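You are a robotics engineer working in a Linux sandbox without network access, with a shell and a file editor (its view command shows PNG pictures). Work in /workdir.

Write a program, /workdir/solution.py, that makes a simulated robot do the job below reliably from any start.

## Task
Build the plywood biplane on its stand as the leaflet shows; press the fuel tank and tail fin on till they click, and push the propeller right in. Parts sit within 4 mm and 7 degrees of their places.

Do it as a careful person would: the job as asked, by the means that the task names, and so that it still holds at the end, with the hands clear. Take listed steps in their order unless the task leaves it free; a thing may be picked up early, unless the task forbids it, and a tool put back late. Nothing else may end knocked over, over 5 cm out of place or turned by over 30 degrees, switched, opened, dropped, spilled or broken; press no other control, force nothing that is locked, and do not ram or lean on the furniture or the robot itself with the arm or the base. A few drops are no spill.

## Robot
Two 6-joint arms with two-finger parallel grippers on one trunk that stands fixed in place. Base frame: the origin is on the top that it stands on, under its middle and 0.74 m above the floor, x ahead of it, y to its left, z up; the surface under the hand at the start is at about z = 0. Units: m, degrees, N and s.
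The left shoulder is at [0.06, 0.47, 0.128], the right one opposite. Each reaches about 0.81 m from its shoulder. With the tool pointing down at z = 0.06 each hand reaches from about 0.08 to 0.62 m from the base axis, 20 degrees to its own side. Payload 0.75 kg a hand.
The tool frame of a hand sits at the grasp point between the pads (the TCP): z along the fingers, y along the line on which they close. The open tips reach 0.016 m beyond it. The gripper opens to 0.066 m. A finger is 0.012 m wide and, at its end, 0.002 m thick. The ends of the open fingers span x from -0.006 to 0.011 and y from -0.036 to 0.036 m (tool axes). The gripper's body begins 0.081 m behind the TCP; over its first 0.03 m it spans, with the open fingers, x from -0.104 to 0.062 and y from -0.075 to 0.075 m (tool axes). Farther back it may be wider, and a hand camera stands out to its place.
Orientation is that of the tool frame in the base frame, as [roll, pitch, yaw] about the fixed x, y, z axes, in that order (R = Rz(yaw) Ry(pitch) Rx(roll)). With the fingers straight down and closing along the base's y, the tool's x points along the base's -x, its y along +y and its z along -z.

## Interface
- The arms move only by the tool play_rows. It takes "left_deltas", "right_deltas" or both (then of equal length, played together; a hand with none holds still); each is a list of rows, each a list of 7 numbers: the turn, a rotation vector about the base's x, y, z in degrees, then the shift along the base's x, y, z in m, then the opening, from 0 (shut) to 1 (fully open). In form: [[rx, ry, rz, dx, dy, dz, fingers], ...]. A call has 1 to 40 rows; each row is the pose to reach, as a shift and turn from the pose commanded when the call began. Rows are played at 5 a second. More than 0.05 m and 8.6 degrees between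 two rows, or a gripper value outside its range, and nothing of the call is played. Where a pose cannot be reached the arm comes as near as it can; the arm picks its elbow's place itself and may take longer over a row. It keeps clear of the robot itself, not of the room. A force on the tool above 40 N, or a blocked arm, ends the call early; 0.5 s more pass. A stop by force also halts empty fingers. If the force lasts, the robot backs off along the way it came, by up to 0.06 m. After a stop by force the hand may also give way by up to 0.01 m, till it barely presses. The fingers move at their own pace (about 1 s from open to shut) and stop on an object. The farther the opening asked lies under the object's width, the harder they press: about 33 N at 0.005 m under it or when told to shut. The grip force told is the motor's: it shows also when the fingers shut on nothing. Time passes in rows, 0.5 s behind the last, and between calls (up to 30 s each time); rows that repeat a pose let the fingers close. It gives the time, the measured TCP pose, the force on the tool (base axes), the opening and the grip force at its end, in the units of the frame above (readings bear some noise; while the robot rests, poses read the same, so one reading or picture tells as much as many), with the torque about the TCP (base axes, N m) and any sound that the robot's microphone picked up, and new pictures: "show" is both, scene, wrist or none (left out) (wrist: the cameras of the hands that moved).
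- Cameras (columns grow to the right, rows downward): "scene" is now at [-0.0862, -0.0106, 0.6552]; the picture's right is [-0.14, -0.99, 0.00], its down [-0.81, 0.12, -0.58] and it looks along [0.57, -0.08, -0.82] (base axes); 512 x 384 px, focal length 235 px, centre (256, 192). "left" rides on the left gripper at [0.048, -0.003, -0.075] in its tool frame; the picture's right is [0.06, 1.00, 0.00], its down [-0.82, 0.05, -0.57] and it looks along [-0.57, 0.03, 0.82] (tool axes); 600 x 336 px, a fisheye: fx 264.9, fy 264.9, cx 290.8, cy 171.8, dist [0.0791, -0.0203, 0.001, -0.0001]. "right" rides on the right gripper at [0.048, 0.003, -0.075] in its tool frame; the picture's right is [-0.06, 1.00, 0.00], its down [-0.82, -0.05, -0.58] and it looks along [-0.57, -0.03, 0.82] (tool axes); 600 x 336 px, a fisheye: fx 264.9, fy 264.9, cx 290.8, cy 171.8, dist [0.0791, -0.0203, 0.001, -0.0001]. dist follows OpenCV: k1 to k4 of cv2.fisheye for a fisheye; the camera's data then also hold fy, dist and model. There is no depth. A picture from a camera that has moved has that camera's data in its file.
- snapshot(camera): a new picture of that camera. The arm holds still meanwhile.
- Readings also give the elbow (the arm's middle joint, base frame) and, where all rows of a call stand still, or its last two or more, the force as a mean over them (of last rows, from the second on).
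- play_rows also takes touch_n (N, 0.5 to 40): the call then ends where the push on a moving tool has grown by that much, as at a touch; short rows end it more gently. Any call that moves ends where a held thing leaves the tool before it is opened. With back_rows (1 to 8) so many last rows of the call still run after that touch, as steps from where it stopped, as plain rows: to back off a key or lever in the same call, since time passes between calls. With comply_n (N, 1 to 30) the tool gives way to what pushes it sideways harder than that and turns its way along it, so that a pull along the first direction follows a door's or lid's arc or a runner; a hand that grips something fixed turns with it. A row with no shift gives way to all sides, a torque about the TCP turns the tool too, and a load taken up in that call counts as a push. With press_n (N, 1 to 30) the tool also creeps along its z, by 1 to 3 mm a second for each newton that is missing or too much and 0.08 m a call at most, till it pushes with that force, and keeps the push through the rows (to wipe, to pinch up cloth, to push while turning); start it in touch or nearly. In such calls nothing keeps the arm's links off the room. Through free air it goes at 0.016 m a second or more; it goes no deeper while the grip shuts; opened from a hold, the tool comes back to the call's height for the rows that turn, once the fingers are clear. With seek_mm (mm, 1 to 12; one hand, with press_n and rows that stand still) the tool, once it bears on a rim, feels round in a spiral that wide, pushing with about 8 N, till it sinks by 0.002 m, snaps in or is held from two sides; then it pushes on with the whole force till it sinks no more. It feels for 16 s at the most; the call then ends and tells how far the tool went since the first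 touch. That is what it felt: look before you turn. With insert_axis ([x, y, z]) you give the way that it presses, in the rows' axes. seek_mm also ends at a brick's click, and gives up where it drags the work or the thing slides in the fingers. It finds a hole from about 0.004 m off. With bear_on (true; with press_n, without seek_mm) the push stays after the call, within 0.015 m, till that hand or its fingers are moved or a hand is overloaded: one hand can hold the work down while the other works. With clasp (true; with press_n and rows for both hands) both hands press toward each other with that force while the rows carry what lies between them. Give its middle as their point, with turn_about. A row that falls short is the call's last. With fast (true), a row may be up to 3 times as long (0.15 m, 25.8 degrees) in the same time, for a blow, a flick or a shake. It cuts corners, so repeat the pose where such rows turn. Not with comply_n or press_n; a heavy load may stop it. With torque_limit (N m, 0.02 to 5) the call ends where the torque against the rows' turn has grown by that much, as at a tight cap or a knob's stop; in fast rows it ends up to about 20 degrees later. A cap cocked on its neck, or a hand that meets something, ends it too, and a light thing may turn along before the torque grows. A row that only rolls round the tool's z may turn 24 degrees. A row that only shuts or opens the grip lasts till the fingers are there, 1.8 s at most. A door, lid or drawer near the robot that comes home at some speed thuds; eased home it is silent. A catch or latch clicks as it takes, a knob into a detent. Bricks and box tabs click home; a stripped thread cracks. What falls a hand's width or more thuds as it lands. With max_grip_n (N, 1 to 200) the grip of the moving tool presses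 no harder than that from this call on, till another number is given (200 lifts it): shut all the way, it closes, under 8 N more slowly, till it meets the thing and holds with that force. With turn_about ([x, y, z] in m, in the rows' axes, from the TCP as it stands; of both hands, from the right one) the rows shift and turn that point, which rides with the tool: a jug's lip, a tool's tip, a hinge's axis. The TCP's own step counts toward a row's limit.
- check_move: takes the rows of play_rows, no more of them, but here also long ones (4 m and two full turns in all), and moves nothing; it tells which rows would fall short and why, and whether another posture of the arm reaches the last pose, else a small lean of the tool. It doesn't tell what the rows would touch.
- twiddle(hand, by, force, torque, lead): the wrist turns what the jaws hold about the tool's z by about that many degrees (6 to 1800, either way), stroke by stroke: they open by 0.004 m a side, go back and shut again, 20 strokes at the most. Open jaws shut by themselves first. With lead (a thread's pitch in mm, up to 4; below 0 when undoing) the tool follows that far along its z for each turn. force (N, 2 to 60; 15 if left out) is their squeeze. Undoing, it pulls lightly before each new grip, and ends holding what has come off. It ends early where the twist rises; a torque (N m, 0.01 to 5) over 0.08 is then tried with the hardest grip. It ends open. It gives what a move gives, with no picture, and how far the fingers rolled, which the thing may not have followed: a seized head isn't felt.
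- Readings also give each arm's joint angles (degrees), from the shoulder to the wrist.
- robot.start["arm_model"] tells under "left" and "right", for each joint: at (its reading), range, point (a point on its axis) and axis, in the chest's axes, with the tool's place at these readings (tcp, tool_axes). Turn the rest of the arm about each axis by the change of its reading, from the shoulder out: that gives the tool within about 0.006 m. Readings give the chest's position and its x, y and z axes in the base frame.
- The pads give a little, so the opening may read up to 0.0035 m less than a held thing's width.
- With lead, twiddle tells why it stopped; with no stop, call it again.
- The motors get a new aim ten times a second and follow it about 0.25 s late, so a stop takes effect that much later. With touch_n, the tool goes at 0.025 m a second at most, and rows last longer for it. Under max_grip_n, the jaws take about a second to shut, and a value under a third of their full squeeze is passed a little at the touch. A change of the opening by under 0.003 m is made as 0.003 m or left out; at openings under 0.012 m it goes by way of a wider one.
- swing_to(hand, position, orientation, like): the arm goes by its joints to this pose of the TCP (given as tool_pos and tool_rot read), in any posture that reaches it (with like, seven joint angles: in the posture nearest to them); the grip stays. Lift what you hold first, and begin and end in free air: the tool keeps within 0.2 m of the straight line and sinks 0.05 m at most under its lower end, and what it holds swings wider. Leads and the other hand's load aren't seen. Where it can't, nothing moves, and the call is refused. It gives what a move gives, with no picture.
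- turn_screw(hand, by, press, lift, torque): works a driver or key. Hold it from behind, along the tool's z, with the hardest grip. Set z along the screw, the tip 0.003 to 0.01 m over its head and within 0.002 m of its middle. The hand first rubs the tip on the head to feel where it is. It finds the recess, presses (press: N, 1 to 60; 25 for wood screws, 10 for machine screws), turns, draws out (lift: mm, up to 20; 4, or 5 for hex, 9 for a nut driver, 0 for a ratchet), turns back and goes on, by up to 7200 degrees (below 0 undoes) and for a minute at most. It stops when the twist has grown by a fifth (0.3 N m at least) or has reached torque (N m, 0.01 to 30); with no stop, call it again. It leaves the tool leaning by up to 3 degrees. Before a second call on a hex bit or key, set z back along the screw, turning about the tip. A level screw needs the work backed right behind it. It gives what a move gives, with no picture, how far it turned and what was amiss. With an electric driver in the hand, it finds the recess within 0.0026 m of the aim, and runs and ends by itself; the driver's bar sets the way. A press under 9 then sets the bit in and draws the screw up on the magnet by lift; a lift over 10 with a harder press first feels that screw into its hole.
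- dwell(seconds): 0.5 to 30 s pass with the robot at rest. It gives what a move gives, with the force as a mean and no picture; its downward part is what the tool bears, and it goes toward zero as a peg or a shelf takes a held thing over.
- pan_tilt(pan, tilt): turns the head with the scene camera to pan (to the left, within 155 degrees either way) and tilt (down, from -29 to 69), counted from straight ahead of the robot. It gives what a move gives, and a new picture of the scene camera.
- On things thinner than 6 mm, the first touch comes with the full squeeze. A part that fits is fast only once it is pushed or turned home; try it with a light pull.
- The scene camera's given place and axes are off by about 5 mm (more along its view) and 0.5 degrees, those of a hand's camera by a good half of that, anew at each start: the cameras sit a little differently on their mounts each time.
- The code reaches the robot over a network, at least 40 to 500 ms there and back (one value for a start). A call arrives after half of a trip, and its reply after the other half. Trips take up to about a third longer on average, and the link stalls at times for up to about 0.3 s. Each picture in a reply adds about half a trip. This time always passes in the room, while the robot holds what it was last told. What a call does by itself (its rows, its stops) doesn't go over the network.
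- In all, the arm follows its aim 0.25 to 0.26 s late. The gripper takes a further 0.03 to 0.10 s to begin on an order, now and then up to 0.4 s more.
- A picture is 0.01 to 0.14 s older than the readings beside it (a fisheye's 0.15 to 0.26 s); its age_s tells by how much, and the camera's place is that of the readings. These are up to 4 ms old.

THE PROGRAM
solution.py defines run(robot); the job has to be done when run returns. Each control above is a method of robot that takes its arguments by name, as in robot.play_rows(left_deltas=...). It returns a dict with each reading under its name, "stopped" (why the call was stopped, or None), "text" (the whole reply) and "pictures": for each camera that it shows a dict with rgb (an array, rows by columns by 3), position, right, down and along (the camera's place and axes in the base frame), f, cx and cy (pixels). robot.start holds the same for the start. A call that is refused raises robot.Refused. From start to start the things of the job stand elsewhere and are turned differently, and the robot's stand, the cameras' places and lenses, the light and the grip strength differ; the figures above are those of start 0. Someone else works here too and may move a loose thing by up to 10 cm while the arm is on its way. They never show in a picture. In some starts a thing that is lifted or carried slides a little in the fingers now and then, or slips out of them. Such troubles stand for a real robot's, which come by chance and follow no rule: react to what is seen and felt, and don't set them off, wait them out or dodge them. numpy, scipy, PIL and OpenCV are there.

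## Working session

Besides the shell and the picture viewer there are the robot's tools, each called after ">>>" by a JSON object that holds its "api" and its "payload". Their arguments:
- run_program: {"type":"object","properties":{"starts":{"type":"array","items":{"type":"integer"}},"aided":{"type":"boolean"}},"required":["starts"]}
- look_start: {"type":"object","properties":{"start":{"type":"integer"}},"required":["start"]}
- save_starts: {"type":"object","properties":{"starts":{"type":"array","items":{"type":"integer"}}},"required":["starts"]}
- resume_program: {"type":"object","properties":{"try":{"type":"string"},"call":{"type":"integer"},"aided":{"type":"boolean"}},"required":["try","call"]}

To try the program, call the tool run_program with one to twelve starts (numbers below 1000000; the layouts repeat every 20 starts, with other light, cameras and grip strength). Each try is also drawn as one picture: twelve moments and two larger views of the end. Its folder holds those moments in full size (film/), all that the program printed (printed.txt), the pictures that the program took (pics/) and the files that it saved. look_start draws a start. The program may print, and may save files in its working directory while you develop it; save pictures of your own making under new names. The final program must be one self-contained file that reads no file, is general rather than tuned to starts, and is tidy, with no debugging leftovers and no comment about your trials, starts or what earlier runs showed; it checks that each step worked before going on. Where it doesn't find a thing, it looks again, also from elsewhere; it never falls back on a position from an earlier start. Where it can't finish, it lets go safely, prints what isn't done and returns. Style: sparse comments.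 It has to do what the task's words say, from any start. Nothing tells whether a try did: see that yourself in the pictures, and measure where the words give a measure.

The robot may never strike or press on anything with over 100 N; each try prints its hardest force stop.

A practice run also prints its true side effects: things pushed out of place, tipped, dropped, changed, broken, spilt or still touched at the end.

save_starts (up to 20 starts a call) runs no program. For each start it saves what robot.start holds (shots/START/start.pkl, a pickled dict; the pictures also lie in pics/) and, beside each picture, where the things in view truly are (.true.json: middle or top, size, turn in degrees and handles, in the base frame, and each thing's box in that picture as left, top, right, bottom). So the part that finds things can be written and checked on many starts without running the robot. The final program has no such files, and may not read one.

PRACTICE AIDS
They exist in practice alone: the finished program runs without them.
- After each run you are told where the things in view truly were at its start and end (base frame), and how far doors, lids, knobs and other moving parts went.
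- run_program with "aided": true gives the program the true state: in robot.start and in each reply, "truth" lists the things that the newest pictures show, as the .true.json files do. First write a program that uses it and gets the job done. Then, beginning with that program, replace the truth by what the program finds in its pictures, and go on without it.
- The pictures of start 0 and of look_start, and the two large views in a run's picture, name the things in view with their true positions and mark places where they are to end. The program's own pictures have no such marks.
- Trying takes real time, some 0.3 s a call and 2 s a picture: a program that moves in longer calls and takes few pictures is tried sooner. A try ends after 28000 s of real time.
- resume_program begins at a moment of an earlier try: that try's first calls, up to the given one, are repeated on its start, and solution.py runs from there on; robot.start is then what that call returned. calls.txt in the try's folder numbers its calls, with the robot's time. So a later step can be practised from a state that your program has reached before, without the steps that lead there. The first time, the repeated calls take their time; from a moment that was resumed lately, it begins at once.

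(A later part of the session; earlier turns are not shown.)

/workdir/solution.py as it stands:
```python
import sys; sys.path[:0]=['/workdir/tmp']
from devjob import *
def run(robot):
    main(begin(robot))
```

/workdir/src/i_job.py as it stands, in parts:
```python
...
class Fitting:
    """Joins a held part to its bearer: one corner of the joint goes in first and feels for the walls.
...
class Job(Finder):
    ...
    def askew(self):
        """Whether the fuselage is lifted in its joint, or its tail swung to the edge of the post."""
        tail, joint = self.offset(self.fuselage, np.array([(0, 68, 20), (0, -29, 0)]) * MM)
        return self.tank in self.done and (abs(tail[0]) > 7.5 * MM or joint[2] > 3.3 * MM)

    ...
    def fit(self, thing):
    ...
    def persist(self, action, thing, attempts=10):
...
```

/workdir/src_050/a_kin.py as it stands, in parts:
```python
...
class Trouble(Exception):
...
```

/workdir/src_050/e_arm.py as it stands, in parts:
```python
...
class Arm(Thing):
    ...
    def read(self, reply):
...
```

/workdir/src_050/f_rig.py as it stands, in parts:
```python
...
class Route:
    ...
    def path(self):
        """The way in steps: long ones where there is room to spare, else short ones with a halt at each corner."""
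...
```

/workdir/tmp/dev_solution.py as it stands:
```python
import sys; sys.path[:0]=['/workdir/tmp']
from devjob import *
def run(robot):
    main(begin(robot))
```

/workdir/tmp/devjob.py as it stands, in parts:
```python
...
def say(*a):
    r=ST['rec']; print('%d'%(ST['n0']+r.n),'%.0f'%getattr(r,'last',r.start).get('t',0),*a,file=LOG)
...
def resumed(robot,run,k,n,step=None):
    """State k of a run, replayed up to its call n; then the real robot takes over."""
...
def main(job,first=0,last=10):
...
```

```bash
cd /workdir && diff src_050/i_job.py src/i_job.py | head -120; diff src_050/g_plan.py src/g_plan.py; tail -8 tmp/devjob.py | cut -c1-140; ps aux | grep -c "[f]ake.py"
```

```text
36a37,45
>     def line(self):
>         """The x and y along which the part slides. Seen from above, the shaft may seem too high or low while it is in its hole."""
>         return self.place()[:2] * (self.thing is self.job.propeller)
> 
>     def drift(self):
>         """How far the bearer has already given way in the direction in which the corner feels."""
>         nominal = inv(self.job.goal(self.thing)) @ self.job.stand.pose() @ self.thing.place
>         return (self.tip - apply(nominal, self.tip)) @ self.axes[:, :2] @ self.inward / MM
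> 
38c47
<         self.go([0, 0, -self.depth], 0, -force * Z, rows, tail)
---
>         self.go(np.r_[self.line(), -self.depth], 0, -force * Z, rows, tail)
50,51c59,60
<         """Whether the propeller's shaft is beside the hole, where it would prise the nose up."""
<         return self.thing is self.job.propeller and abs(self.place()[:2]).max() > 3.5
---
>         """Whether the propeller's shaft is beside the hole, or is prising the nose up."""
>         return self.thing is self.job.propeller and (abs(self.place()[:2]).max() > 5 or self.job.askew())
77c86
<             if -place[2] > (likely if short.max() < .7 else sure) or short.min() < -2:
---
>             if -place[2] > (likely if short.max() < .7 else sure) or short.min() < -2 or self.job.askew():
84,85c93
<         x, y, z = self.stage[:3]
<         self.go([x / 2, y / 2, z - .5], 0, np.r_[.1 * self.inward, -2], rows=10)
---
>         self.go(np.r_[(self.stage[:2] + self.line()) / 2, self.stage[2] - .5], 0, np.r_[.1 * self.inward, -2], rows=10)
100c108
<         return height < min(4, self.depth / 2)
---
>         return height < (10 if self.thing is self.job.propeller else min(4, self.depth / 2))
104c112
<         self.go([0, 0, 10], 0, rows=10 - int(self.place()[2]) // 2)
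---
>         self.go(np.r_[self.line(), 10], 0, rows=10 - int(self.place()[2]) // 2)
113c121
<         if thing.name in SNAPPING and self.place()[2] + self.depth < 5:
---
>         if thing.name in SNAPPING and self.place()[2] + self.depth < 5 and not job.askew():
164a173,182
>     def offset(self, thing, point=None):
>         """How far a point of a part, its middle if none is given, is from its place, in the stand's axes."""
>         point = thing.shape.mid if point is None else point
>         return apply(inv(self.stand.pose()) @ thing.pose(), point) - apply(thing.place, point)
> 
>     def askew(self):
>         """Whether the fuselage is lifted in its joint, or its tail swung to the edge of the post."""
>         tail, joint = self.offset(self.fuselage, np.array([(0, 68, 20), (0, -29, 0)]) * MM)
>         return self.tank in self.done and (abs(tail[0]) > 7.5 * MM or joint[2] > 3.3 * MM)
> 
387c405,406
<         for k in range(5):
---
>         used = []
>         for _ in range(5):
389c408
<             if not corners:
---
>             if not corners or self.askew():
391c410,412
<             fitting = Fitting(self, arm, thing, corners[k % len(corners)][1])
---
>             fittings = [(cost + 20 * used.count(tuple(corner)), Fitting(self, arm, thing, corner)) for cost, corner in corners]
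>             fitting = min(fittings, key=lambda f: f[0] + max(f[1].drift() - 2.5, 0))[1]
>             used.append(tuple(fitting.corner))
454a476,477
>                 if self.askew():
>                     raise Trouble('the model is askew')
500a524,525
>         if self.askew():
>             self.true_up(self.fuselage)
517,520d541
<     def offset(self, thing):
<         """How far the middle of a part is from its place, in the stand's axes."""
<         return apply(inv(self.stand.pose()) @ thing.pose(), thing.shape.mid) - apply(thing.place, thing.shape.mid)
< 
550c571
<             if tries_left and max(norm(self.offset(self.tank)), *(abs(self.offset(t)[2]) for t in self.done)) > 2 * MM:
---
>             if tries_left and (self.askew() or max(norm(self.offset(self.tank)), *(abs(self.offset(t)[2]) for t in self.done)) > 2 * MM):
552c573,575
<             elif tries_left and abs(self.offset(self.fin)[0]) > 2.2 * MM:
---
>             elif not tries_l
```

```bash
df -h /workdir /tmp | cat; du -sh /tmp/w /workdir/runs /tmp/bash_jobs.* 2>/dev/null; free -m | head -2
```

```text
Filesystem      Size  Used Avail Use% Mounted on
/dev/vda        252G   82G   12K 100% /
/dev/vda        252G   82G   12K 100% /
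3.6G	/tmp/w
73G	/workdir/runs
20K	/tmp/bash_jobs.1000
               total        used        free      shared  buff/cache   available
Mem:            3987         512        2370          13        1399        3474
```

```bash
rm -rf /tmp/w; cd /workdir/runs && du -sh 046_start241/* | sort -h | tail -8; du -ch */calls.pkl | tail -1; du -ch */ov | tail -1; du -ch */pics | tail -1; du -ch */state_*.pkl | tail -1; df -h /workdir | tail -1
```

```text
30M	046_start241/state_3.pkl
30M	046_start241/state_4.pkl
30M	046_start241/state_5.pkl
30M	046_start241/state_6.pkl
30M	046_start241/state_7.pkl
30M	046_start241/state_8.pkl
44M	046_start241/pics
96M	046_start241/calls.pkl
18G	total
2.6G	total
8.6G	total
44G	total
/dev/vda        252G   78G  3.6G  96% /
```

```bash
cd /workdir/runs && for r in 0[0-3][0-9]_* 04[0-5]_*; do rm -f $r/state_*.pkl $r/calls.pkl; done; df -h /workdir | tail -1; cd /workdir; export OMP_NUM_THREADS=1; wc -l src/*.py | tail -12; diff src_050/i_job.py src/i_job.py | tail -14; diff src_050/g_plan.py src/g_plan.py; tail -7 tmp/devjob.py | cut -c1-140; ls -la runs/051_start321 | awk '{print $5,$9}' | tr '\n' ' '; grep -n "def park" -A8 src/f_rig.py
```

```text
/dev/vda        252G   38G   44G  46% /
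   136 src/a_kin.py
   160 src/b_geo.py
    85 src/c_parts.py
   353 src/d_world.py
    52 src/e_arm.py
   254 src/f_rig.py
   266 src/g_plan.py
   380 src/h_find.py
   695 src/i_job.py
  2381 total
550c571
<             if tries_left and max(norm(self.offset(self.tank)), *(abs(self.offset(t)[2]) for t in self.done)) > 2 * MM:
---
>             if tries_left and (self.askew() or max(norm(self.offset(self.tank)), *(abs(self.offset(t)[2]) for t in self.done)) > 2 * MM):
552c573,575
<             elif tries_left and abs(self.offset(self.fin)[0]) > 2.2 * MM:
---
>             elif not tries_left or self.fin not in self.done:
>                 break
>             elif abs(self.offset(self.fin)[0]) > 2.2 * MM:
554c577
<             elif tries_left and max(abs(self.offset(strut)[1]) for strut in self.struts) > 2.2 * MM:
---
>             elif max(abs(self.offset(strut)[1]) for strut in self.struts) > 2.2 * MM:
226c226
<                  for arm in self.rig.arms for grip in among or grips(self.thing.name, tight)]
---
>                  for arm in self.rig.arms if arm.held in (None, self.thing) for grip in among or grips(self.thing.name, tight)]
    say('END',len(job.done),' '.join('%s%s'%(p.name[:2],err(job,p)[:3]) for p in job.done))
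    say('cpu',time.process_time(),ST['cpu']); print('done',len(job.done))
def _sw(s):
    t,j=s.offset(s.fuselage,np.array([(0,68,20),(0,-29,0)])*MM); return 'tail %.1f lift %.1f'%(t[0]*1e3,j[2]*1e3)
wrap(Job,'askew',lambda r,s:r and say(' > askew',_sw(s)))
wrap(Job,'true_up',before=lambda s,t:len(s.done)<10 and say(' > true_up',len(s.done)))
wrap(Fitting,'look',lambda r,s,*a,**k:len(s.job.done)>6 and say('      sway',_sw(s.job)))
  4096 . 12288 .. 106124301 calls.pkl 10390 calls.txt 4096 film 1408713 film.png 34233 log.txt 4096 ov 16384 pics 8 printed.txt 102 solution.py 24911698 state_0.pkl 24910115 state_1.pkl 24913698 state_10.pkl 24911695 state_2.pkl 30543392 state_3.pkl 30544326 state_4.pkl 30544776 state_5.pkl 30543277 state_6.pkl 30544332 state_7.pkl 30544268 state_8.pkl 30543771 state_9.pkl 252:    def park(self, arm):
253-        if abs(arm.q + arm.bias - PARKED[arm.side]).max() > 6 * DEG:
254-            self.travel(arm, fk(arm.side, PARKED[arm.side]))
```

```bash
cd /workdir && export OMP_NUM_THREADS=1 && cat > tmp/stub_319.py <<'E'
import sys; sys.path[:0]=['/workdir/tmp']
from devjob import *
def step(j):
    for a in j.rig.arms: a.adrift=False
    j.fin.clicks=j.rig.clicks; j.persist(j.fit,j.fin)
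def run(robot):
    A,D=Job.askew,Fitting.drift; Job.askew=lambda s:False; Fitting.drift=lambda s:0
    job,_=resumed(robot,'051_start319',8,509,step)
    Job.askew,Fitting.drift=A,D
    for a in job.rig.arms: a.adrift=True; a.command=a.tool
    say('resumed',job.fin.parent.name,job.askew())
    if getattr(robot,'dry',0): return
    first=[1]
    def act(t):
        if first: first.pop(); raise Trouble('the fin does not go on')
        job.fit(t)
    job.persist(act,job.fin)
    main(job)
E
mkdir -p /tmp/w && cd /tmp/w && timeout 550 python3 - <<'E' 2>&1 | tail -5
exec(open('/workdir/tmp/stub_319.py').read())
class R: dry=1; start={}; Refused=Exception
run(R())
E
tail -4 log.txt | cut -c1-150; cd /workdir; cp tmp/dev_solution.py solution.py; timeout 500 python3 tmp/fake.py 7 | tail -3; cp tmp/stub_319.py solution.py
```

```text
509 0       sway tail 10.2 lift 3.7
509 0  > withdraw fin 
509 0  > askew tail 10.2 lift 3.7
509 0 resumed right True
done 10
```

>>> {"api": "resume_program", "payload": {"try": "051_start319", "call": 509}}

```text
start 319: the program ran to its end; ended at 1170 s after 0 calls; force stops 0; side effects: plane fin is still touched; picture: runs/052_start319/film.png
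truly, at the start (base frame, m): biplane stand middle [0.278, -0.049, 0.041], turned 89.0 degrees; undercarriage middle [0.116, -0.16, 0.036], turned 63.0 degrees; lower wing middle [0.27, 0.259, 0.028], turned -58.0 degrees; fuselage middle [0.177, -0.342, 0.035], turned -178.0 degrees; wing strut middle [0.29, -0.36, 0.036], turned -88.0 degrees; wing strut middle [0.291, -0.398, 0.036], turned -88.0 degrees; upper wing middle [0.332, 0.298, 0.028], turned -58.0 degrees; tailplane middle [0.172, 0.282, 0.028], turned -58.0 degrees; propeller middle [0.308, -0.434, 0.043], turned 2.0 degrees; fuel tank middle [0.214, 0.152, 0.016], turned 87.0 degrees; tail fin middle [0.208, 0.118, 0.006], turned 121.0 degrees; fuselage parts board middle [0.336, -0.343, 0.025], turned -88.0 degrees; wing parts board middle [0.274, 0.261, 0.013], turned -58.0 degrees; biplane leaflet middle [0.616, -0.034, 0.133], turned -88.0 degrees
truly, at the end (base frame, m): biplane stand middle [0.279, -0.051, 0.041], turned 87.0 degrees; lower wing middle [0.302, -0.048, 0.066], turned 86.0 degrees; fuselage middle [0.273, -0.041, 0.103], turned 85.0 degrees; upper wing middle [0.3, -0.041, 0.124], turned -94.0 degrees; tailplane middle [0.205, -0.036, 0.094], turned 85.0 degrees; propeller middle [0.307, -0.434, 0.043], turned 1.0 degrees; fuel tank middle [0.3, -0.04, 0.134], turned 85.0 degrees; tail fin middle [0.203, -0.023, 0.135], turned 85.0 degrees; wing parts board middle [0.274, 0.261, 0.013], turned -58.0 degrees; fuselage parts board middle [0.335, -0.343, 0.025], turned -89.0 degrees; biplane leaflet middle [0.616, -0.034, 0.133], turned -88.0 degrees
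```

```bash
cd /workdir && sed -i "/getattr(robot,'dry',0)/d" tmp/stub_319.py && cp tmp/stub_319.py solution.py && tail -2 runs/052_start319/log.txt | cut -c1-100
```

```text
509 1170  > askew tail 10.2 lift 3.7
509 1170 resumed right True
```

>>> {"api": "resume_program", "payload": {"try": "051_start319", "call": 509}}

```text
start 319: the program ran to its end; ended at 1463 s after 113 calls; force stops 0; side effects: none; picture: runs/053_start319/film.png
truly, at the start (base frame, m): biplane stand middle [0.278, -0.049, 0.041], turned 89.0 degrees; undercarriage middle [0.116, -0.16, 0.036], turned 63.0 degrees; lower wing middle [0.27, 0.259, 0.028], turned -58.0 degrees; fuselage middle [0.177, -0.342, 0.035], turned -178.0 degrees; wing strut middle [0.29, -0.36, 0.036], turned -88.0 degrees; wing strut middle [0.291, -0.398, 0.036], turned -88.0 degrees; upper wing middle [0.332, 0.298, 0.028], turned -58.0 degrees; tailplane middle [0.172, 0.282, 0.028], turned -58.0 degrees; propeller middle [0.308, -0.434, 0.043], turned 2.0 degrees; fuel tank middle [0.214, 0.152, 0.016], turned 87.0 degrees; tail fin middle [0.208, 0.118, 0.006], turned 121.0 degrees; fuselage parts board middle [0.336, -0.343, 0.025], turned -88.0 degrees; wing parts board middle [0.274, 0.261, 0.013], turned -58.0 degrees; biplane leaflet middle [0.616, -0.034, 0.133], turned -88.0 degrees
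truly, at the end (base frame, m): biplane stand middle [0.279, -0.051, 0.041], turned 87.0 degrees; undercarriage middle [0.305, -0.052, 0.043], turned -93.0 degrees; lower wing middle [0.304, -0.053, 0.063], turned 88.0 degrees; fuselage middle [0.276, -0.052, 0.101], turned 88.0 degrees; wing strut middle [0.308, 0.025, 0.092], turned -92.0 degrees; wing strut middle [0.301, -0.13, 0.092], turned -92.0 degrees; upper wing middle [0.304, -0.053, 0.121], turned -92.0 degrees; tailplane middle [0.208, -0.049, 0.095], turned 88.0 degrees; propeller middle [0.354, -0.054, 0.086], turned 89.0 degrees; fuel tank middle [0.304, -0.052, 0.131], turned 88.0 degrees; tail fin middle [0.206, -0.049, 0.12], turned 88.0 degrees; fuselage parts board middle [0.334, -0.343, 0.025], turned -89.0 degrees; wing parts board middle [0.274, 0.261, 0.013], turned -58.0 degrees; biplane leaflet middle [0.616, -0.034, 0.133], turned -88.0 degrees
the fin does not go on
done 10
```

```bash
cd /workdir && awk '$1>509' runs/053_start319/log.txt | grep -E ' > |TROUBLE|stage|sway|DONE|END' | tr -s ' ' | sed 's/read \[[^]]*\]//; s/ rot .*//' | cut -c1-100 | head -50; cp tmp/dev_solution.py solution.py; cp -r src src_053
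```

```text
512 1182 > look_over
515 0 > askew tail 10.1 lift 3.8
515 0 > true_up 8
521 0 > askew tail 10.3 lift 3.2
521 0 > reseat
542 0 stage [-2.6 -2.6 14. 1. 0. 0. 0. ]  seen [-9.4 -5.6 32.9]
542 0 sway tail 0.0 lift -0.0
544 0 stage [-2.6 -2.6 14. 1. 0. 0. 0. ]  seen [-5.1 -4.3 14.1]
544 0 sway tail 0.0 lift 0.0
546 0 stage [-2.6 -2.6 4. 1. 0. 0. 0. ]  seen [-5.8 -3.2 3.2]
546 0 sway tail 0.1 lift 0.0
548 0 stage [-2.6 -2.6 4. 1. 0. 0. 0. ]  seen [-4. -4.4 4.5]
548 0 sway tail 0.1 lift 0.0
550 0 stage [-2.6 -2.6 4. 1. 0. 0. 0. ]  seen [-4. -3.6 4.1]
550 0 sway tail 0.1 lift 0.1
553 0 stage [ 0.6 0.6 -1. 1. 0.2 0.2 -2. ]  seen [-1.9 -0.4 -0.5]
553 0 sway tail 0.8 lift -0.1
555 0 stage [ 2.6 1.8 -1. 1. 0.2 0.2 -2. ]  seen [ 0.1 0.8 -0.2]
555 0 sway tail 1.2 lift -0.0
557 0 stage [ 3.3 1.8 -1. 1. 0.2 0.2 -2. ]  seen [ 0.2 0.8 -2.8]
557 0 sway tail 2.4 lift 0.5
559 0 stage [ 0.1 0.4 -3.3 0. 0.1 0.1 -2. ]  seen [-0.2 0.4 -6.7]
559 0 sway tail 0.9 lift 0.0
561 0 stage [ -0. 0. -12. 0. -0. -0. -2.5]  seen [-0.4 0.6 -9.7]
561 0 sway tail 1.0 lift -0.1
568 0 DONE fin [-0.6 0.3 1.6 0.2 -0. -0.5] clicks 2
584 0 stage [ 2.6 2.6 14. 1. 0. 0. 0. ]  seen [-0. 8.4 33.1]
584 0 sway tail -0.6 lift -0.1
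586 0 stage [ 2.6 2.6 14. 1. 0. 0. 0. ]  seen [ 2.7 -2.3 12.5]
586 0 sway tail -0.6 lift -0.1
588 0 stage [2.6 2.6 4. 1. 0. 0. 0. ]  seen [ 1.9 -0.6 1.8]
588 0 sway tail -0.6 lift -0.1
590 0 stage [2.6 2.6 4. 1. 0. 0. 0. ]  seen [1.2 1.8 3.1]
590 0 sway tail -0.7 lift -0.1
592 0 stage [2.6 2.6 4. 1. 0. 0. 0. ]  seen [2.4 3.7 3.1]
592 0 sway tail -0.7 lift -0.1
595 0 stage [-0.6 -0.6 -1. 1. -0.2 -0.2 -2. ]  seen [ 0.8 -0.5 -3.9]
595 0 sway tail 0.3 lift 0.1
597 0 stage [ 0.8 -0.5 -4.4 0. -0.1 -0.1 -2. ]  seen [ 0.5 -0.8 -7. ]
597 0 sway tail 0.7 lift 0.1
599 0 stage [ 0.5 -0.8 -22. 0. -0. -0. -2.5]  seen [ 0.2 -0.2 -21.8]
599 0 sway tail -0.5 lift 0.6
606 0 DONE propeller [ 0.7 -0.2 -0.5 0.7 -2. 0.9] clicks 2
622 1463 END 10 un[ 0. 0.1 -0.1] lo[-0.2 0.3 -0.3] fu[-0.6 0.1 0. ] st[-0.4 0.5 -0. ] st[-0.1 -0.4 -
```

>>> {"api": "run_program", "payload": {"starts": [322,323,324,325,326,329,331,332,334,338,339,340]}}

```text
start 322: the program ran to its end; ended at 719 s after 302 calls; force stops 0; side effects: none; picture: runs/054_start322/film.png
truly, at the start (base frame, m): biplane stand middle [0.299, 0.051, 0.041], turned 159.0 degrees; undercarriage middle [0.118, -0.034, 0.036], turned -122.0 degrees; lower wing middle [0.281, 0.391, 0.028], turned -93.0 degrees; fuselage middle [0.322, -0.239, 0.051], turned -178.0 degrees; wing strut middle [0.225, -0.273, 0.036], turned -88.0 degrees; wing strut middle [0.226, -0.311, 0.036], turned -88.0 degrees; upper wing middle [0.354, 0.388, 0.028], turned -93.0 degrees; tailplane middle [0.213, 0.467, 0.028], turned -93.0 degrees; propeller middle [0.243, -0.347, 0.043], turned 2.0 degrees; fuel tank middle [0.168, 0.298, 0.015], turned -94.0 degrees; tail fin middle [0.166, 0.157, 0.006], turned 32.0 degrees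; biplane leaflet middle [0.524, 0.098, 0.133], turned -93.0 degrees; fuselage parts board middle [0.27, -0.256, 0.025], turned -88.0 degrees; wing parts board middle [0.286, 0.391, 0.013], turned -93.0 degrees
truly, at the end (base frame, m): biplane stand middle [0.299, 0.051, 0.041], turned 159.0 degrees; undercarriage middle [0.308, 0.075, 0.043], turned 159.0 degrees; lower wing middle [0.308, 0.075, 0.063], turned -21.0 degrees; fuselage middle [0.298, 0.049, 0.101], turned 159.0 degrees; wing strut middle [0.236, 0.104, 0.092], turned -21.0 degrees; wing strut middle [0.381, 0.047, 0.092], turned -21.0 degrees; upper wing middle [0.409, 0.36, 0.003], turned -93.0 degrees; tailplane middle [0.214, 0.466, 0.028], turned -93.0 degrees; propeller middle [0.242, -0.347, 0.043], turned 2.0 degrees; fuel tank middle [0.168, 0.298, 0.015], turned -94.0 degrees; tail fin middle [0.166, 0.157, 0.006], turned 32.0 degrees; wing parts board middle [0.286, 0.391, 0.013], turned -93.0 degrees; fuselage parts board middle [0.269, -0.256, 0.025], turned -88.0 degrees; biplane leaflet middle [0.524, 0.098, 0.133], turned -93.0 degrees
elf.fit, thing)
    ~~~~~~~~~~~~^^^^^^^^^^^^^^^^^
  File "/workdir/src/i_job.py", line 629, in persist
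    raise Trouble('giving up on the %s' % thing.name)
a_kin.Trouble: giving up on the upper wing

done 5

start 323: the program ran to its end; ended at 1113 s after 494 calls; force stops 0; side effects: none; picture: runs/054_start323/film.png
truly, at the start (base frame, m): biplane stand middle [0.305, 0.044, 0.041], turned 93.0 degrees; undercarriage middle [0.153, -0.343, 0.036], turned 90.0 degrees; lower wing middle [0.27, 0.344, 0.028], turned -108.0 degrees; fuselage middle [0.14, -0.102, 0.035], turned 177.0 degrees; wing strut middle [0.24, -0.277, 0.036], turned -91.0 degrees; wing strut middle [0.24, -0.315, 0.036], turned -91.0 degrees; upper wing middle [0.339, 0.322, 0.028], turned -108.0 degrees; tailplane middle [0.224, 0.435, 0.028], turned -108.0 degrees; propeller middle [0.256, -0.351, 0.043], turned -1.0 degrees; fuel tank middle [0.157, 0.367, 0.007], turned 52.0 degrees; tail fin middle [0.21, 0.198, 0.006], turned 143.0 degrees; wing parts board middle [0.274, 0.343, 0.013], turned -108.0 degrees; biplane leaflet middle [0.546, 0.076, 0.133], turned -92.0 degrees; fuselage parts board middle [0.287, -0.261, 0.025], turned -91.0 degrees
truly, at the end (base frame, m): biplane stand middle [0.303, 0.041, 0.041], turned 91.0 degrees; undercarriage middle [0.329, 0.042, 0.043], turned -89.0 degrees; lower wing middle [0.33, 0.042, 0.063], turned -89.0 degrees; fuselage middle [0.301, 0.04, 0.101], turned 93.0 degrees; wing strut middle [0.328, 0.12, 0.092], turned 91.0 degrees; wing strut middle [0.331, -0.036, 0.092], turned -89.0 degrees; upper wing middle [0.329, 0.042, 0.121], turned -89.0 degrees; tailplane middle [0.233, 0.037, 0.095], turned 93.0 degrees; propeller middle [0.38, 0.044, 0.086], turned 93.0 degrees; fuel tank middle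 [0.33, 0.042, 0.131], turned -87.0 degrees; tail fin middle [0.231, 0.037, 0.12], turned 93.0 degrees; wing parts board middle [0.274, 0.343, 0.013], turned -108.0 degrees; fuselage parts board middle [0.286, -0.261, 0.025], turned -91.0 degrees; biplane leaflet middle [0.546, 0.076, 0.133], turned -92.0 degrees
done 10

start 324: the program ran to its end; ended at 1160 s after 503 calls; force stops 0; side effects: none; picture: runs/054_start324/film.png
truly, at the start (base frame, m): biplane stand middle [0.248, -0.054, 0.041], turned -91.0 degrees; undercarriage middle [0.252, -0.292, 0.04], turned -86.0 degrees; lower wing middle [0.291, 0.18, 0.028], turned -86.0 degrees; fuselage middle [0.251, -0.171, 0.035], turned -72.0 degrees; wing strut middle [0.26, -0.374, 0.036], turned -86.0 degrees; wing strut middle [0.262, -0.412, 0.036], turned -86.0 degrees; upper wing middle [0.364, 0.185, 0.028], turned -86.0 degrees; tailplane middle [0.216, 0.248, 0.028], turned -86.0 degrees; propeller middle [0.281, -0.447, 0.043], turned 4.0 degrees; fuel tank middle [0.222, 0.154, 0.023], turned 4.0 degrees; tail fin middle [0.127, 0.126, 0.006], turned -52.0 degrees; wing parts board middle [0.296, 0.18, 0.013], turned -86.0 degrees; biplane leaflet middle [0.568, -0.005, 0.133], turned -89.0 degrees; fuselage parts board middle [0.304, -0.355, 0.025], turned -86.0 degrees
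truly, at the end (base frame, m): biplane stand middle [0.248, -0.058, 0.041], turned -90.0 degrees; undercarriage middle [0.221, -0.058, 0.043], turned -90.0 degrees; lower wing middle [0.221, -0.058, 0.063], turned -89.0 degrees; fuselage middle [0.25, -0.058, 0.101], turned -89.0 degrees; wing strut middle [0.222, -0.136, 0.092], turned -89.0 degrees; wing strut middle [0.221, 0.02, 0.092], turned -90.0 degrees; upper wing middle [0.221, -0.058, 0.121], turned -90.0 degrees; tailplane middle [0.318, -0.057, 0.095], turned -89.0 degrees; propeller middle [0.171, -0.059, 0.086], turned -88.0 degrees; fuel tank middle [0.221, -0.058, 0.131], turned -90.0 degrees; tail fin middle [0.32, -0.057, 0.12], turned -89.0 degrees; fuselage parts board middle [0.304, -0.355, 0.025], turned -86.0 degrees; wing parts board middle [0.296, 0.18, 0.013], turned -86.0 degrees; biplane leaflet middle [0.568, -0.005, 0.133], turned -89.0 degrees
done 10

start 325: the program ran to its end; ended at 978 s after 450 calls; force stops 0; side effects: none; picture: runs/054_start325/film.png
truly, at the start (base frame, m): biplane stand middle [0.318, -0.022, 0.041], turned 159.0 degrees; undercarriage middle [0.301, -0.227, 0.04], turned -95.0 degrees; lower wing middle [0.341, 0.3, 0.028], turned -91.0 degrees; fuselage middle [0.396, -0.286, 0.051], turned 175.0 degrees; wing strut middle [0.296, -0.309, 0.036], turned -95.0 degrees; wing strut middle [0.292, -0.346, 0.036], turned -95.0 degrees; upper wing middle [0.414, 0.298, 0.028], turned -91.0 degrees; tailplane middle [0.272, 0.374, 0.028], turned -91.0 degrees; propeller middle [0.305, -0.384, 0.043], turned -5.0 degrees; fuel tank middle [0.274, 0.211, 0.023], turned -106.0 degrees; tail fin middle [0.363, 0.132, 0.006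], turned -140.0 degrees; wing parts board middle [0.346, 0.3, 0.013], turned -91.0 degrees; biplane leaflet middle [0.585, 0.051, 0.133], turned -86.0 degrees; fuselage parts board middle [0.343, -0.297, 0.025], turned -95.0 degrees
truly, at the end (base frame, m): biplane stand middle [0.316, -0.027, 0.041], turned 160.0 degrees; undercarriage middle [0.324, -0.002, 0.043], turned -20.0 degrees; lower wing middle [0.324, -0.002, 0.063], turned -20.0 degrees; fuselage middle [0.315, -0.029, 0.101], turned 160.0 degrees; wing strut middle [0.251, 0.024, 0.092], turned -20.0 degrees; wing strut middle [0.398, -0.029, 0.092], turned -20.0 degrees; upper wing middle [0.324, -0.002, 0.121], turned -20.0 degrees; tailplane middle [0.292, -0.093, 0.095], turned 161.0 degrees; propeller middle [0.341, 0.045, 0.086], turned 160.0 degrees; fuel tank middle [0.324, -0.002, 0.131], turned -20.0 degrees; tail fin middle [0.291, -0.095, 0.12], turned 160.0 degrees; fuselage parts board middle [0.341, -0.298, 0.025], turned -95.0 degrees; wing parts board middle [0.346, 0.3, 0.013], turned -91.0 degrees; biplane leaflet middle [0.585, 0.051, 0.133], turned -86.0 degrees
done 10

start 326: the program ran to its end; ended at 1115 s after 465 calls; force stops 0; side effects: none; picture: runs/054_start326/film.png
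truly, at the start (base frame, m): biplane stand middle [0.301, 0.059, 0.041], turned -69.0 degrees; undercarriage middle [0.055, -0.098, 0.036], turned 94.0 degrees; lower wing middle [0.332, 0.326, 0.028], turned -94.0 degrees; fuselage middle [0.372, -0.19, 0.051], turned -164.0 degrees; wing strut middle [0.286, -0.246, 0.036], turned -74.0 degrees; wing strut middle [0.296, -0.283, 0.036], turned -74.0 degrees; upper wing middle [0.405, 0.321, 0.028], turned -94.0 degrees; tailplane middle [0.266, 0.402, 0.028], turned -94.0 degrees; propeller middle [0.321, -0.314, 0.043], turned 16.0 degrees; fuel tank middle [0.189, 0.376, 0.007], turned 151.0 degrees; tail fin middle [0.196, 0.222, 0.009], turned -152.0 degrees; fuselage parts board middle [0.326, -0.219, 0.025], turned -74.0 degrees; wing parts board middle [0.337, 0.325, 0.013], turned -94.0 degrees; biplane leaflet middle [0.598, 0.067, 0.133], turned -95.0 degrees
truly, at the end (base frame, m): biplane stand middle [0.3, 0.054, 0.041], turned -68.0 degrees; undercarriage middle [0.275, 0.045, 0.043], turned -68.0 degrees; lower wing middle [0.275, 0.045, 0.063], turned -68.0 degrees; fuselage middle [0.302, 0.056, 0.101], turned -67.0 degrees; wing strut middle [0.305, -0.028, 0.092], turned -68.0 degrees; wing strut middle [0.246, 0.117, 0.092], turned -68.0 degrees; upper wing middle [0.276, 0.045, 0.121], turned -68.0 degrees; tailplane middle [0.365, 0.082, 0.095], turned -67.0 degrees; propeller middle [0.23, 0.025, 0.086], turned -66.0 degrees; fuel tank middle [0.275, 0.045, 0.131], turned -67.0 degrees; tail fin middle [0.366, 0.083, 0.12], turned -67.0 degrees; wing parts board middle [0.337, 0.325, 0.013], turned -94.0 degrees; fuselage parts board middle [0.325, -0.22, 0.025], turned -75.0 degrees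; biplane leaflet middle [0.598, 0.067, 0.133], turned -95.0 degrees
done 10

start 329: the program ran to its end; ended at 1066 s after 476 calls; force stops 0; side effects: none; picture: runs/054_start329/film.png
truly, at the start (base frame, m): biplane stand middle [0.295, -0.093, 0.041], turned -166.0 degrees; undercarriage middle [0.28, -0.281, 0.04], turned -93.0 degrees; lower wing middle [0.274, 0.274, 0.028], turned -66.0 degrees; fuselage middle [0.377, -0.336, 0.051], turned 177.0 degrees; wing strut middle [0.278, -0.363, 0.036], turned -93.0 degrees; wing strut middle [0.276, -0.401, 0.036], turned -93.0 degrees; upper wing middle [0.34, 0.304, 0.028], turned -66.0 degrees; tailplane middle [0.179, 0.311, 0.028], turned -66.0 degrees; propeller middle [0.29, -0.438, 0.043], turned -3.0 degrees; fuel tank middle [0.359, 0.067, 0.007], turned 67.0 degrees; tail fin middle [0.242, 0.053, 0.006], turned 68.0 degrees; fuselage parts board middle [0.325, -0.349, 0.025], turned -93.0 degrees; wing parts board middle [0.278, 0.276, 0.013], turned -66.0 degrees; biplane leaflet middle [0.59, -0.081, 0.133], turned -86.0 degrees
truly, at the end (base frame, m): biplane stand middle [0.294, -0.094, 0.041], turned -166.0 degrees; undercarriage middle [0.288, -0.069, 0.043], turned 14.0 degrees; lower wing middle [0.288, -0.069, 0.063], turned -167.0 degrees; fuselage middle [0.294, -0.096, 0.101], turned -167.0 degrees; wing strut middle [0.212, -0.086, 0.092], turned 13.0 degrees; wing strut middle [0.364, -0.05, 0.092], turned -167.0 degrees; upper wing middle [0.288, -0.069, 0.121], turned 13.0 degrees; tailplane middle [0.309, -0.163, 0.095], turned -169.0 degrees; propeller middle [0.277, -0.02, 0.086], turned -167.0 degrees; fuel tank middle [0.288, -0.069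, 0.131], turned 12.0 degrees; tail fin middle [0.309, -0.165, 0.12], turned -167.0 degrees; wing parts board middle [0.278, 0.276, 0.013], turned -66.0 degrees; fuselage parts board middle [0.324, -0.357, 0.025], turned -94.0 degrees; biplane leaflet middle [0.59, -0.081, 0.133], turned -86.0 degrees
done 10

start 331: the program ran to its end; ended at 1020 s after 465 calls; force stops 0; side effects: none; picture: runs/054_start331/film.png
truly, at the start (base frame, m): biplane stand middle [0.25, -0.059, 0.041], turned 41.0 degrees; undercarriage middle [0.237, -0.274, 0.04], turned -89.0 degrees; lower wing middle [0.278, 0.279, 0.028], turned -89.0 degrees; fuselage middle [0.122, -0.28, 0.035], turned -22.0 degrees; wing strut middle [0.241, -0.356, 0.036], turned -89.0 degrees; wing strut middle [0.241, -0.394, 0.036], turned -89.0 degrees; upper wing middle [0.351, 0.28, 0.028], turned -89.0 degrees; tailplane middle [0.206, 0.35, 0.028], turned -89.0 degrees; propeller middle [0.258, -0.43, 0.043], turned 1.0 degrees; fuel tank middle [0.11, 0.3, 0.007], turned -13.0 degrees; tail fin middle [0.133, 0.154, 0.006], turned -50.0 degrees; fuselage parts board middle [0.286, -0.339, 0.025], turned -89.0 degrees; wing parts board middle [0.283, 0.279, 0.013], turned -89.0 degrees; biplane leaflet middle [0.52, -0.042, 0.133], turned -86.0 degrees
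truly, at the end (base frame, m): biplane stand middle [0.309, -0.061, 0.041], turned 41.0 degrees; undercarriage middle [0.326, -0.081, 0.043], turned 41.0 degrees; lower wing middle [0.326, -0.081, 0.063], turned -140.0 degrees; fuselage middle [0.308, -0.059, 0.101], turned 39.0 degrees; wing strut middle [0.385, -0.031, 0.092], turned 40.0 degrees; wing strut middle [0.266, -0.132, 0.092], turned -140.0 degrees; upper wing middle [0.326, -0.081, 0.121], turned -140.0 degrees; tailplane middle [0.264, -0.006, 0.095], turned 39.0 degrees; propeller middle [0.358, -0.119, 0.086], turned 41.0 degrees; fuel tank middle [0.326, -0.081, 0.131], turned -141.0 degrees; tail fin middle [0.263, -0.005, 0.12], turned 40.0 degrees; fuselage parts board middle [0.286, -0.339, 0.025], turned -89.0 degrees; wing parts board middle [0.283, 0.279, 0.013], turned -89.0 degrees; biplane leaflet middle [0.52, -0.042, 0.133], turned -86.0 degrees
done 10

start 332: the program ran to its end; ended at 990 s after 383 calls; force stops 0; side effects: none; picture: runs/054_start332/film.png
truly, at the start (base frame, m): biplane stand middle [0.292, 0.022, 0.041], turned 15.0 degrees; undercarriage middle [0.288, -0.181, 0.04], turned -87.0 degrees; lower wing middle [0.336, 0.332, 0.028], turned -92.0 degrees; fuselage middle [0.391, -0.225, 0.051], turned -177.0 degrees; wing strut middle [0.295, -0.262, 0.036], turned -87.0 degrees; wing strut middle [0.297, -0.3, 0.036], turned -87.0 degrees; upper wing middle [0.409, 0.33, 0.028], turned -92.0 degrees; tailplane middle [0.267, 0.406, 0.028], turned -92.0 degrees; propeller middle [0.315, -0.336, 0.043], turned 3.0 degrees; fuel tank middle [0.197, 0.368, 0.007], turned -17.0 degrees; tail fin middle [0.231, 0.185, 0.006],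 turned 16.0 degrees; fuselage parts board middle [0.34, -0.244, 0.025], turned -87.0 degrees; wing parts board middle [0.341, 0.332, 0.013], turned -92.0 degrees; biplane leaflet middle [0.591, 0.094, 0.133], turned -96.0 degrees
truly, at the end (base frame, m): biplane stand middle [0.291, 0.023, 0.041], turned 14.0 degrees; undercarriage middle [0.297, -0.003, 0.043], turned 14.0 degrees; lower wing middle [0.297, -0.003, 0.063], turned 14.0 degrees; fuselage middle [0.291, 0.025, 0.101], turned 13.0 degrees; wing strut middle [0.373, 0.017, 0.092], turned 14.0 degrees; wing strut middle [0.222, -0.022, 0.092], turned -166.0 degrees; upper wing middle [0.297, -0.003, 0.121], turned 14.0 degrees; tailplane middle [0.276, 0.092, 0.095], turned 13.0 degrees; propeller middle [0.309, -0.051, 0.086], turned 14.0 degrees; fuel tank middle [0.297, -0.003, 0.131], turned -167.0 degrees; tail fin middle [0.275, 0.093, 0.12], turned 14.0 degrees; wing parts board middle [0.341, 0.332, 0.013], turned -92.0 degrees; fuselage parts board middle [0.338, -0.244, 0.025], turned -87.0 degrees; biplane leaflet middle [0.591, 0.094, 0.133], turned -96.0 degrees
done 10

start 334: the program ran to its end; ended at 1422 s after 546 calls; force stops 0; side effects: none; picture: runs/054_start334/film.png
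truly, at the start (base frame, m): biplane stand middle [0.344, 0.059, 0.041], turned 41.0 degrees; undercarriage middle [0.303, -0.155, 0.04], turned -91.0 degrees; lower wing middle [0.339, 0.333, 0.028], turned -82.0 degrees; fuselage middle [0.402, -0.206, 0.051], turned 179.0 degrees; wing strut middle [0.304, -0.237, 0.036], turned -91.0 degrees; wing strut middle [0.303, -0.275, 0.036], turned -91.0 degrees; upper wing middle [0.411, 0.343, 0.028], turned -82.0 degrees; tailplane middle [0.258, 0.394, 0.028], turned -82.0 degrees; propeller middle [0.319, -0.311, 0.043], turned -1.0 degrees; fuel tank middle [0.178, 0.278, 0.007], turned 63.0 degrees; tail fin middle [0.175, 0.191, 0.006], turned 135.0 degrees; wing parts board middle [0.344, 0.333, 0.013], turned -82.0 degrees; fuselage parts board middle [0.35, -0.221, 0.025], turned -91.0 degrees; biplane leaflet middle [0.596, 0.09, 0.133], turned -83.0 degrees
truly, at the end (base frame, m): biplane stand middle [0.343, 0.051, 0.041], turned 40.0 degrees; undercarriage middle [0.36, 0.031, 0.043], turned -140.0 degrees; lower wing middle [0.36, 0.031, 0.063], turned -139.0 degrees; fuselage middle [0.342, 0.053, 0.101], turned 41.0 degrees; wing strut middle [0.419, 0.083, 0.092], turned 41.0 degrees; wing strut middle [0.302, -0.02, 0.092], turned -139.0 degrees; upper wing middle [0.36, 0.032, 0.121], turned 41.0 degrees; tailplane middle [0.297, 0.105, 0.095], turned 41.0 degrees; propeller middle [0.395, -0.008, 0.086], turned 42.0 degrees; fuel tank middle [0.36, 0.031, 0.131], turned 40.0 degrees; tail fin middle [0.296, 0.106, 0.12], turned 42.0 degrees; wing parts board middle [0.344, 0.333, 0.013], turned -82.0 degrees; fuselage parts board middle [0.349, -0.223, 0.025], turned -91.0 degrees; biplane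 leaflet middle [0.596, 0.09, 0.133], turned -83.0 degrees
done 9

start 338: the program ran to its end; ended at 1079 s after 489 calls; force stops 0; side effects: none; picture: runs/054_start338/film.png
truly, at the start (base frame, m): biplane stand middle [0.297, 0.077, 0.041], turned -100.0 degrees; undercarriage middle [0.362, -0.335, 0.036], turned 172.0 degrees; lower wing middle [0.334, 0.433, 0.028], turned -79.0 degrees; fuselage middle [0.446, 0.169, 0.035], turned 3.0 degrees; wing strut middle [0.304, -0.181, 0.036], turned -92.0 degrees; wing strut middle [0.303, -0.219, 0.036], turned -92.0 degrees; upper wing middle [0.406, 0.447, 0.028], turned -79.0 degrees; tailplane middle [0.251, 0.49, 0.028], turned -79.0 degrees; propeller middle [0.317, -0.256, 0.043], turned -2.0 degrees; fuel tank middle [0.292, 0.261, 0.007], turned 53.0 degrees; tail fin middle [0.253, 0.191, 0.006], turned -174.0 degrees; fuselage parts board middle [0.351, -0.167, 0.025], turned -92.0 degrees; wing parts board middle [0.339, 0.434, 0.013], turned -79.0 degrees; biplane leaflet middle [0.604, 0.146, 0.133], turned -93.0 degrees
truly, at the end (base frame, m): biplane stand middle [0.296, 0.074, 0.041], turned -100.0 degrees; undercarriage middle [0.27, 0.079, 0.043], turned -100.0 degrees; lower wing middle [0.27, 0.078, 0.063], turned -100.0 degrees; fuselage middle [0.298, 0.074, 0.101], turned -98.0 degrees; wing strut middle [0.257, 0.002, 0.092], turned -100.0 degrees; wing strut middle [0.283, 0.156, 0.092], turned -100.0 degrees; upper wing middle [0.27, 0.079, 0.121], turned -100.0 degrees; tailplane middle [0.366, 0.064, 0.095], turned -98.0 degrees; propeller middle [0.221, 0.086, 0.086], turned -99.0 degrees; fuel tank middle [0.27, 0.079, 0.131], turned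 82.0 degrees; tail fin middle [0.367, 0.064, 0.12], turned -99.0 degrees; wing parts board middle [0.339, 0.434, 0.013], turned -79.0 degrees; fuselage parts board middle [0.351, -0.167, 0.025], turned -92.0 degrees; biplane leaflet middle [0.604, 0.146, 0.133], turned -93.0 degrees
done 10

start 339: the program ran to its end; ended at 1490 s after 568 calls; force stops 0; side effects: none; picture: runs/054_start339/film.png
truly, at the start (base frame, m): biplane stand middle [0.278, -0.049, 0.041], turned 89.0 degrees; undercarriage middle [0.116, -0.16, 0.036], turned 63.0 degrees; lower wing middle [0.27, 0.259, 0.028], turned -58.0 degrees; fuselage middle [0.177, -0.342, 0.035], turned -178.0 degrees; wing strut middle [0.29, -0.36, 0.036], turned -88.0 degrees; wing strut middle [0.291, -0.398, 0.036], turned -88.0 degrees; upper wing middle [0.332, 0.297, 0.028], turned -58.0 degrees; tailplane middle [0.172, 0.282, 0.028], turned -58.0 degrees; propeller middle [0.308, -0.434, 0.043], turned 2.0 degrees; fuel tank middle [0.214, 0.152, 0.016], turned 87.0 degrees; tail fin middle [0.208, 0.118, 0.006], turned 121.0 degrees; fuselage parts board middle [0.336, -0.343, 0.025], turned -88.0 degrees; wing parts board middle [0.274, 0.261, 0.013], turned -58.0 degrees; biplane leaflet middle [0.616, -0.034, 0.133], turned -88.0 degrees
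truly, at the end (base frame, m): biplane stand middle [0.278, -0.051, 0.041], turned 88.0 degrees; undercarriage middle [0.304, -0.052, 0.043], turned -92.0 degrees; lower wing middle [0.304, -0.052, 0.063], turned 88.0 degrees; fuselage middle [0.275, -0.05, 0.101], turned 88.0 degrees; wing strut middle [0.306, 0.027, 0.092], turned -92.0 degrees; wing strut middle [0.301, -0.129, 0.092], turned -92.0 degrees; upper wing middle [0.303, -0.051, 0.121], turned -92.0 degrees; tailplane middle [0.207, -0.048, 0.095], turned -92.0 degrees; propeller middle [0.353, -0.053, 0.086], turned 88.0 degrees; fuel tank middle [0.304, -0.051, 0.131], turned 88.0 degrees; tail fin middle [0.205, -0.048, 0.12], turned 88.0 degrees; fuselage parts board middle [0.335, -0.343, 0.025], turned -88.0 degrees; wing parts board middle [0.274, 0.261, 0.013], turned -58.0 degrees; biplane leaflet middle [0.616, -0.034, 0.133], turned -88.0 degrees
done 10

start 340: the program ran to its end; ended at 996 s after 448 calls; force stops 0; side effects: none; picture: runs/054_start340/film.png
truly, at the start (base frame, m): biplane stand middle [0.252, -0.013, 0.041], turned 118.0 degrees; undercarriage middle [0.281, -0.161, 0.036], turned 176.0 degrees; lower wing middle [0.276, 0.263, 0.028], turned -91.0 degrees; fuselage middle [0.289, -0.547, 0.035], turned -94.0 degrees; wing strut middle [0.246, -0.377, 0.036], turned -93.0 degrees; wing strut middle [0.244, -0.415, 0.036], turned -93.0 degrees; upper wing middle [0.349, 0.262, 0.028], turned -91.0 degrees; tailplane middle [0.206, 0.336, 0.028], turned -91.0 degrees; propeller middle [0.258, -0.452, 0.043], turned -3.0 degrees; fuel tank middle [0.135, 0.202, 0.007], turned 89.0 degrees; tail fin middle [0.203, 0.177, 0.038],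 turned -1.0 degrees; fuselage parts board middle [0.293, -0.363, 0.025], turned -93.0 degrees; biplane leaflet middle [0.534, -0.045, 0.133], turned -93.0 degrees; wing parts board middle [0.281, 0.263, 0.013], turned -91.0 degrees
truly, at the end (base frame, m): biplane stand middle [0.251, -0.015, 0.041], turned 117.0 degrees; undercarriage middle [0.275, -0.003, 0.043], turned 117.0 degrees; lower wing middle [0.275, -0.003, 0.063], turned -63.0 degrees; fuselage middle [0.25, -0.016, 0.101], turned 117.0 degrees; wing strut middle [0.24, 0.067, 0.092], turned -63.0 degrees; wing strut middle [0.31, -0.073, 0.092], turned -63.0 degrees; upper wing middle [0.276, -0.003, 0.121], turned -63.0 degrees; tailplane middle [0.188, -0.047, 0.095], turned 117.0 degrees; propeller middle [0.32, 0.019, 0.086], turned 118.0 degrees; fuel tank middle [0.275, -0.003, 0.131], turned -63.0 degrees; tail fin middle [0.187, -0.047, 0.12], turned 116.0 degrees; fuselage parts board middle [0.292, -0.363, 0.025], turned -93.0 degrees; wing parts board middle [0.281, 0.263, 0.013], turned -91.0 degrees; biplane leaflet middle [0.534, -0.045, 0.133], turned -93.0 degrees
done 10
```

```bash
cd /workdir; for r in runs/054_*; do echo "== ${r: -3}: $(grep -E 'TROUBLE| > |!!' $r/log.txt | grep -v 'heard: snap$' | awk '$1>45' | grep -v 'recover\|look_over\|TROUBLE a move' | sed -E 's/^([0-9]+) [0-9]+ +/\1 /; s/play_rows stopped in row [0-9]+ //; s/; the commanded.*//; s/TROUBLE/T/' | cut -c1-52 | head -14 | tr '\n' '|')"; done
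```

```text
== 322: 110 > withdraw lower wing |121 > withdraw lower wing |233 > withdraw strut |268 !! (left hand): the held thing left the tool|269 > search upper wing|277 > drag upper wing|277 > drag upper wing|277 T no way to pick the upper wing up|280 > drag upper wing|280 > drag upper wing|280 T no way to pick the upper wing up|283 > drag upper wing|283 > drag upper wing|283 > drag upper wing|
== 323: 128 !! (left hand): the held thing left the tool|131 > search fuselage|287 > drag tank|440 > withdraw propeller |472 > press propeller (0.3,)|
== 324: 444 > centre fin 52|461 > centre upper wing 48|481 > press propeller (0.3,)|
== 325: 427 > centre fin 52|
== 326: 70 > move_aside fin|83 > put_down left|275 > move_aside tank|275 > put_down left|386 T the fin has turned in the fingers|
== 329: 106 > withdraw lower wing |117 > withdraw lower wing |128 > withdraw lower wing |366 > askew tail 7.7 lift 2.4|
== 331: 104 > withdraw lower wing |121 > withdraw lower wing |132 > withdraw lower wing |149 > withdraw lower wing |324 > withdraw tank |
== 332: 
== 334: 164 > press strut (6,)|177 T the strut is not home|258 !! (left hand): the held thing left the tool|259 > search upper wing|288 !! play_rows left hand out of reach, approached |368 !! play_rows heard: thud | stopped in row 14 (le|369 > search tailplane|389 !! play_rows heard: thud | stopped in row 9 (lef|390 > search tailplane|517 > press propeller (0.3,)|542 > AUDIT FAILED propeller [ 1.1 -3.8 -0.5  0.8  0|
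== 338: 78 > move_aside fin|91 > put_down left|270 > press upper wing (6,)|282 T the upper wing is not home|
== 339: 120 > withdraw lower wing |205 > withdraw strut |342 !! (left hand): the held thing left the tool|343 > search tailplane|352 > drag tailplane|378 T the tailplane is not where it should be|383 > search tailplane|426 > search fin|513 > withdraw propeller |542 > centre fin 52|
== 340: 240 > withdraw upper wing |418 > reseat|
```

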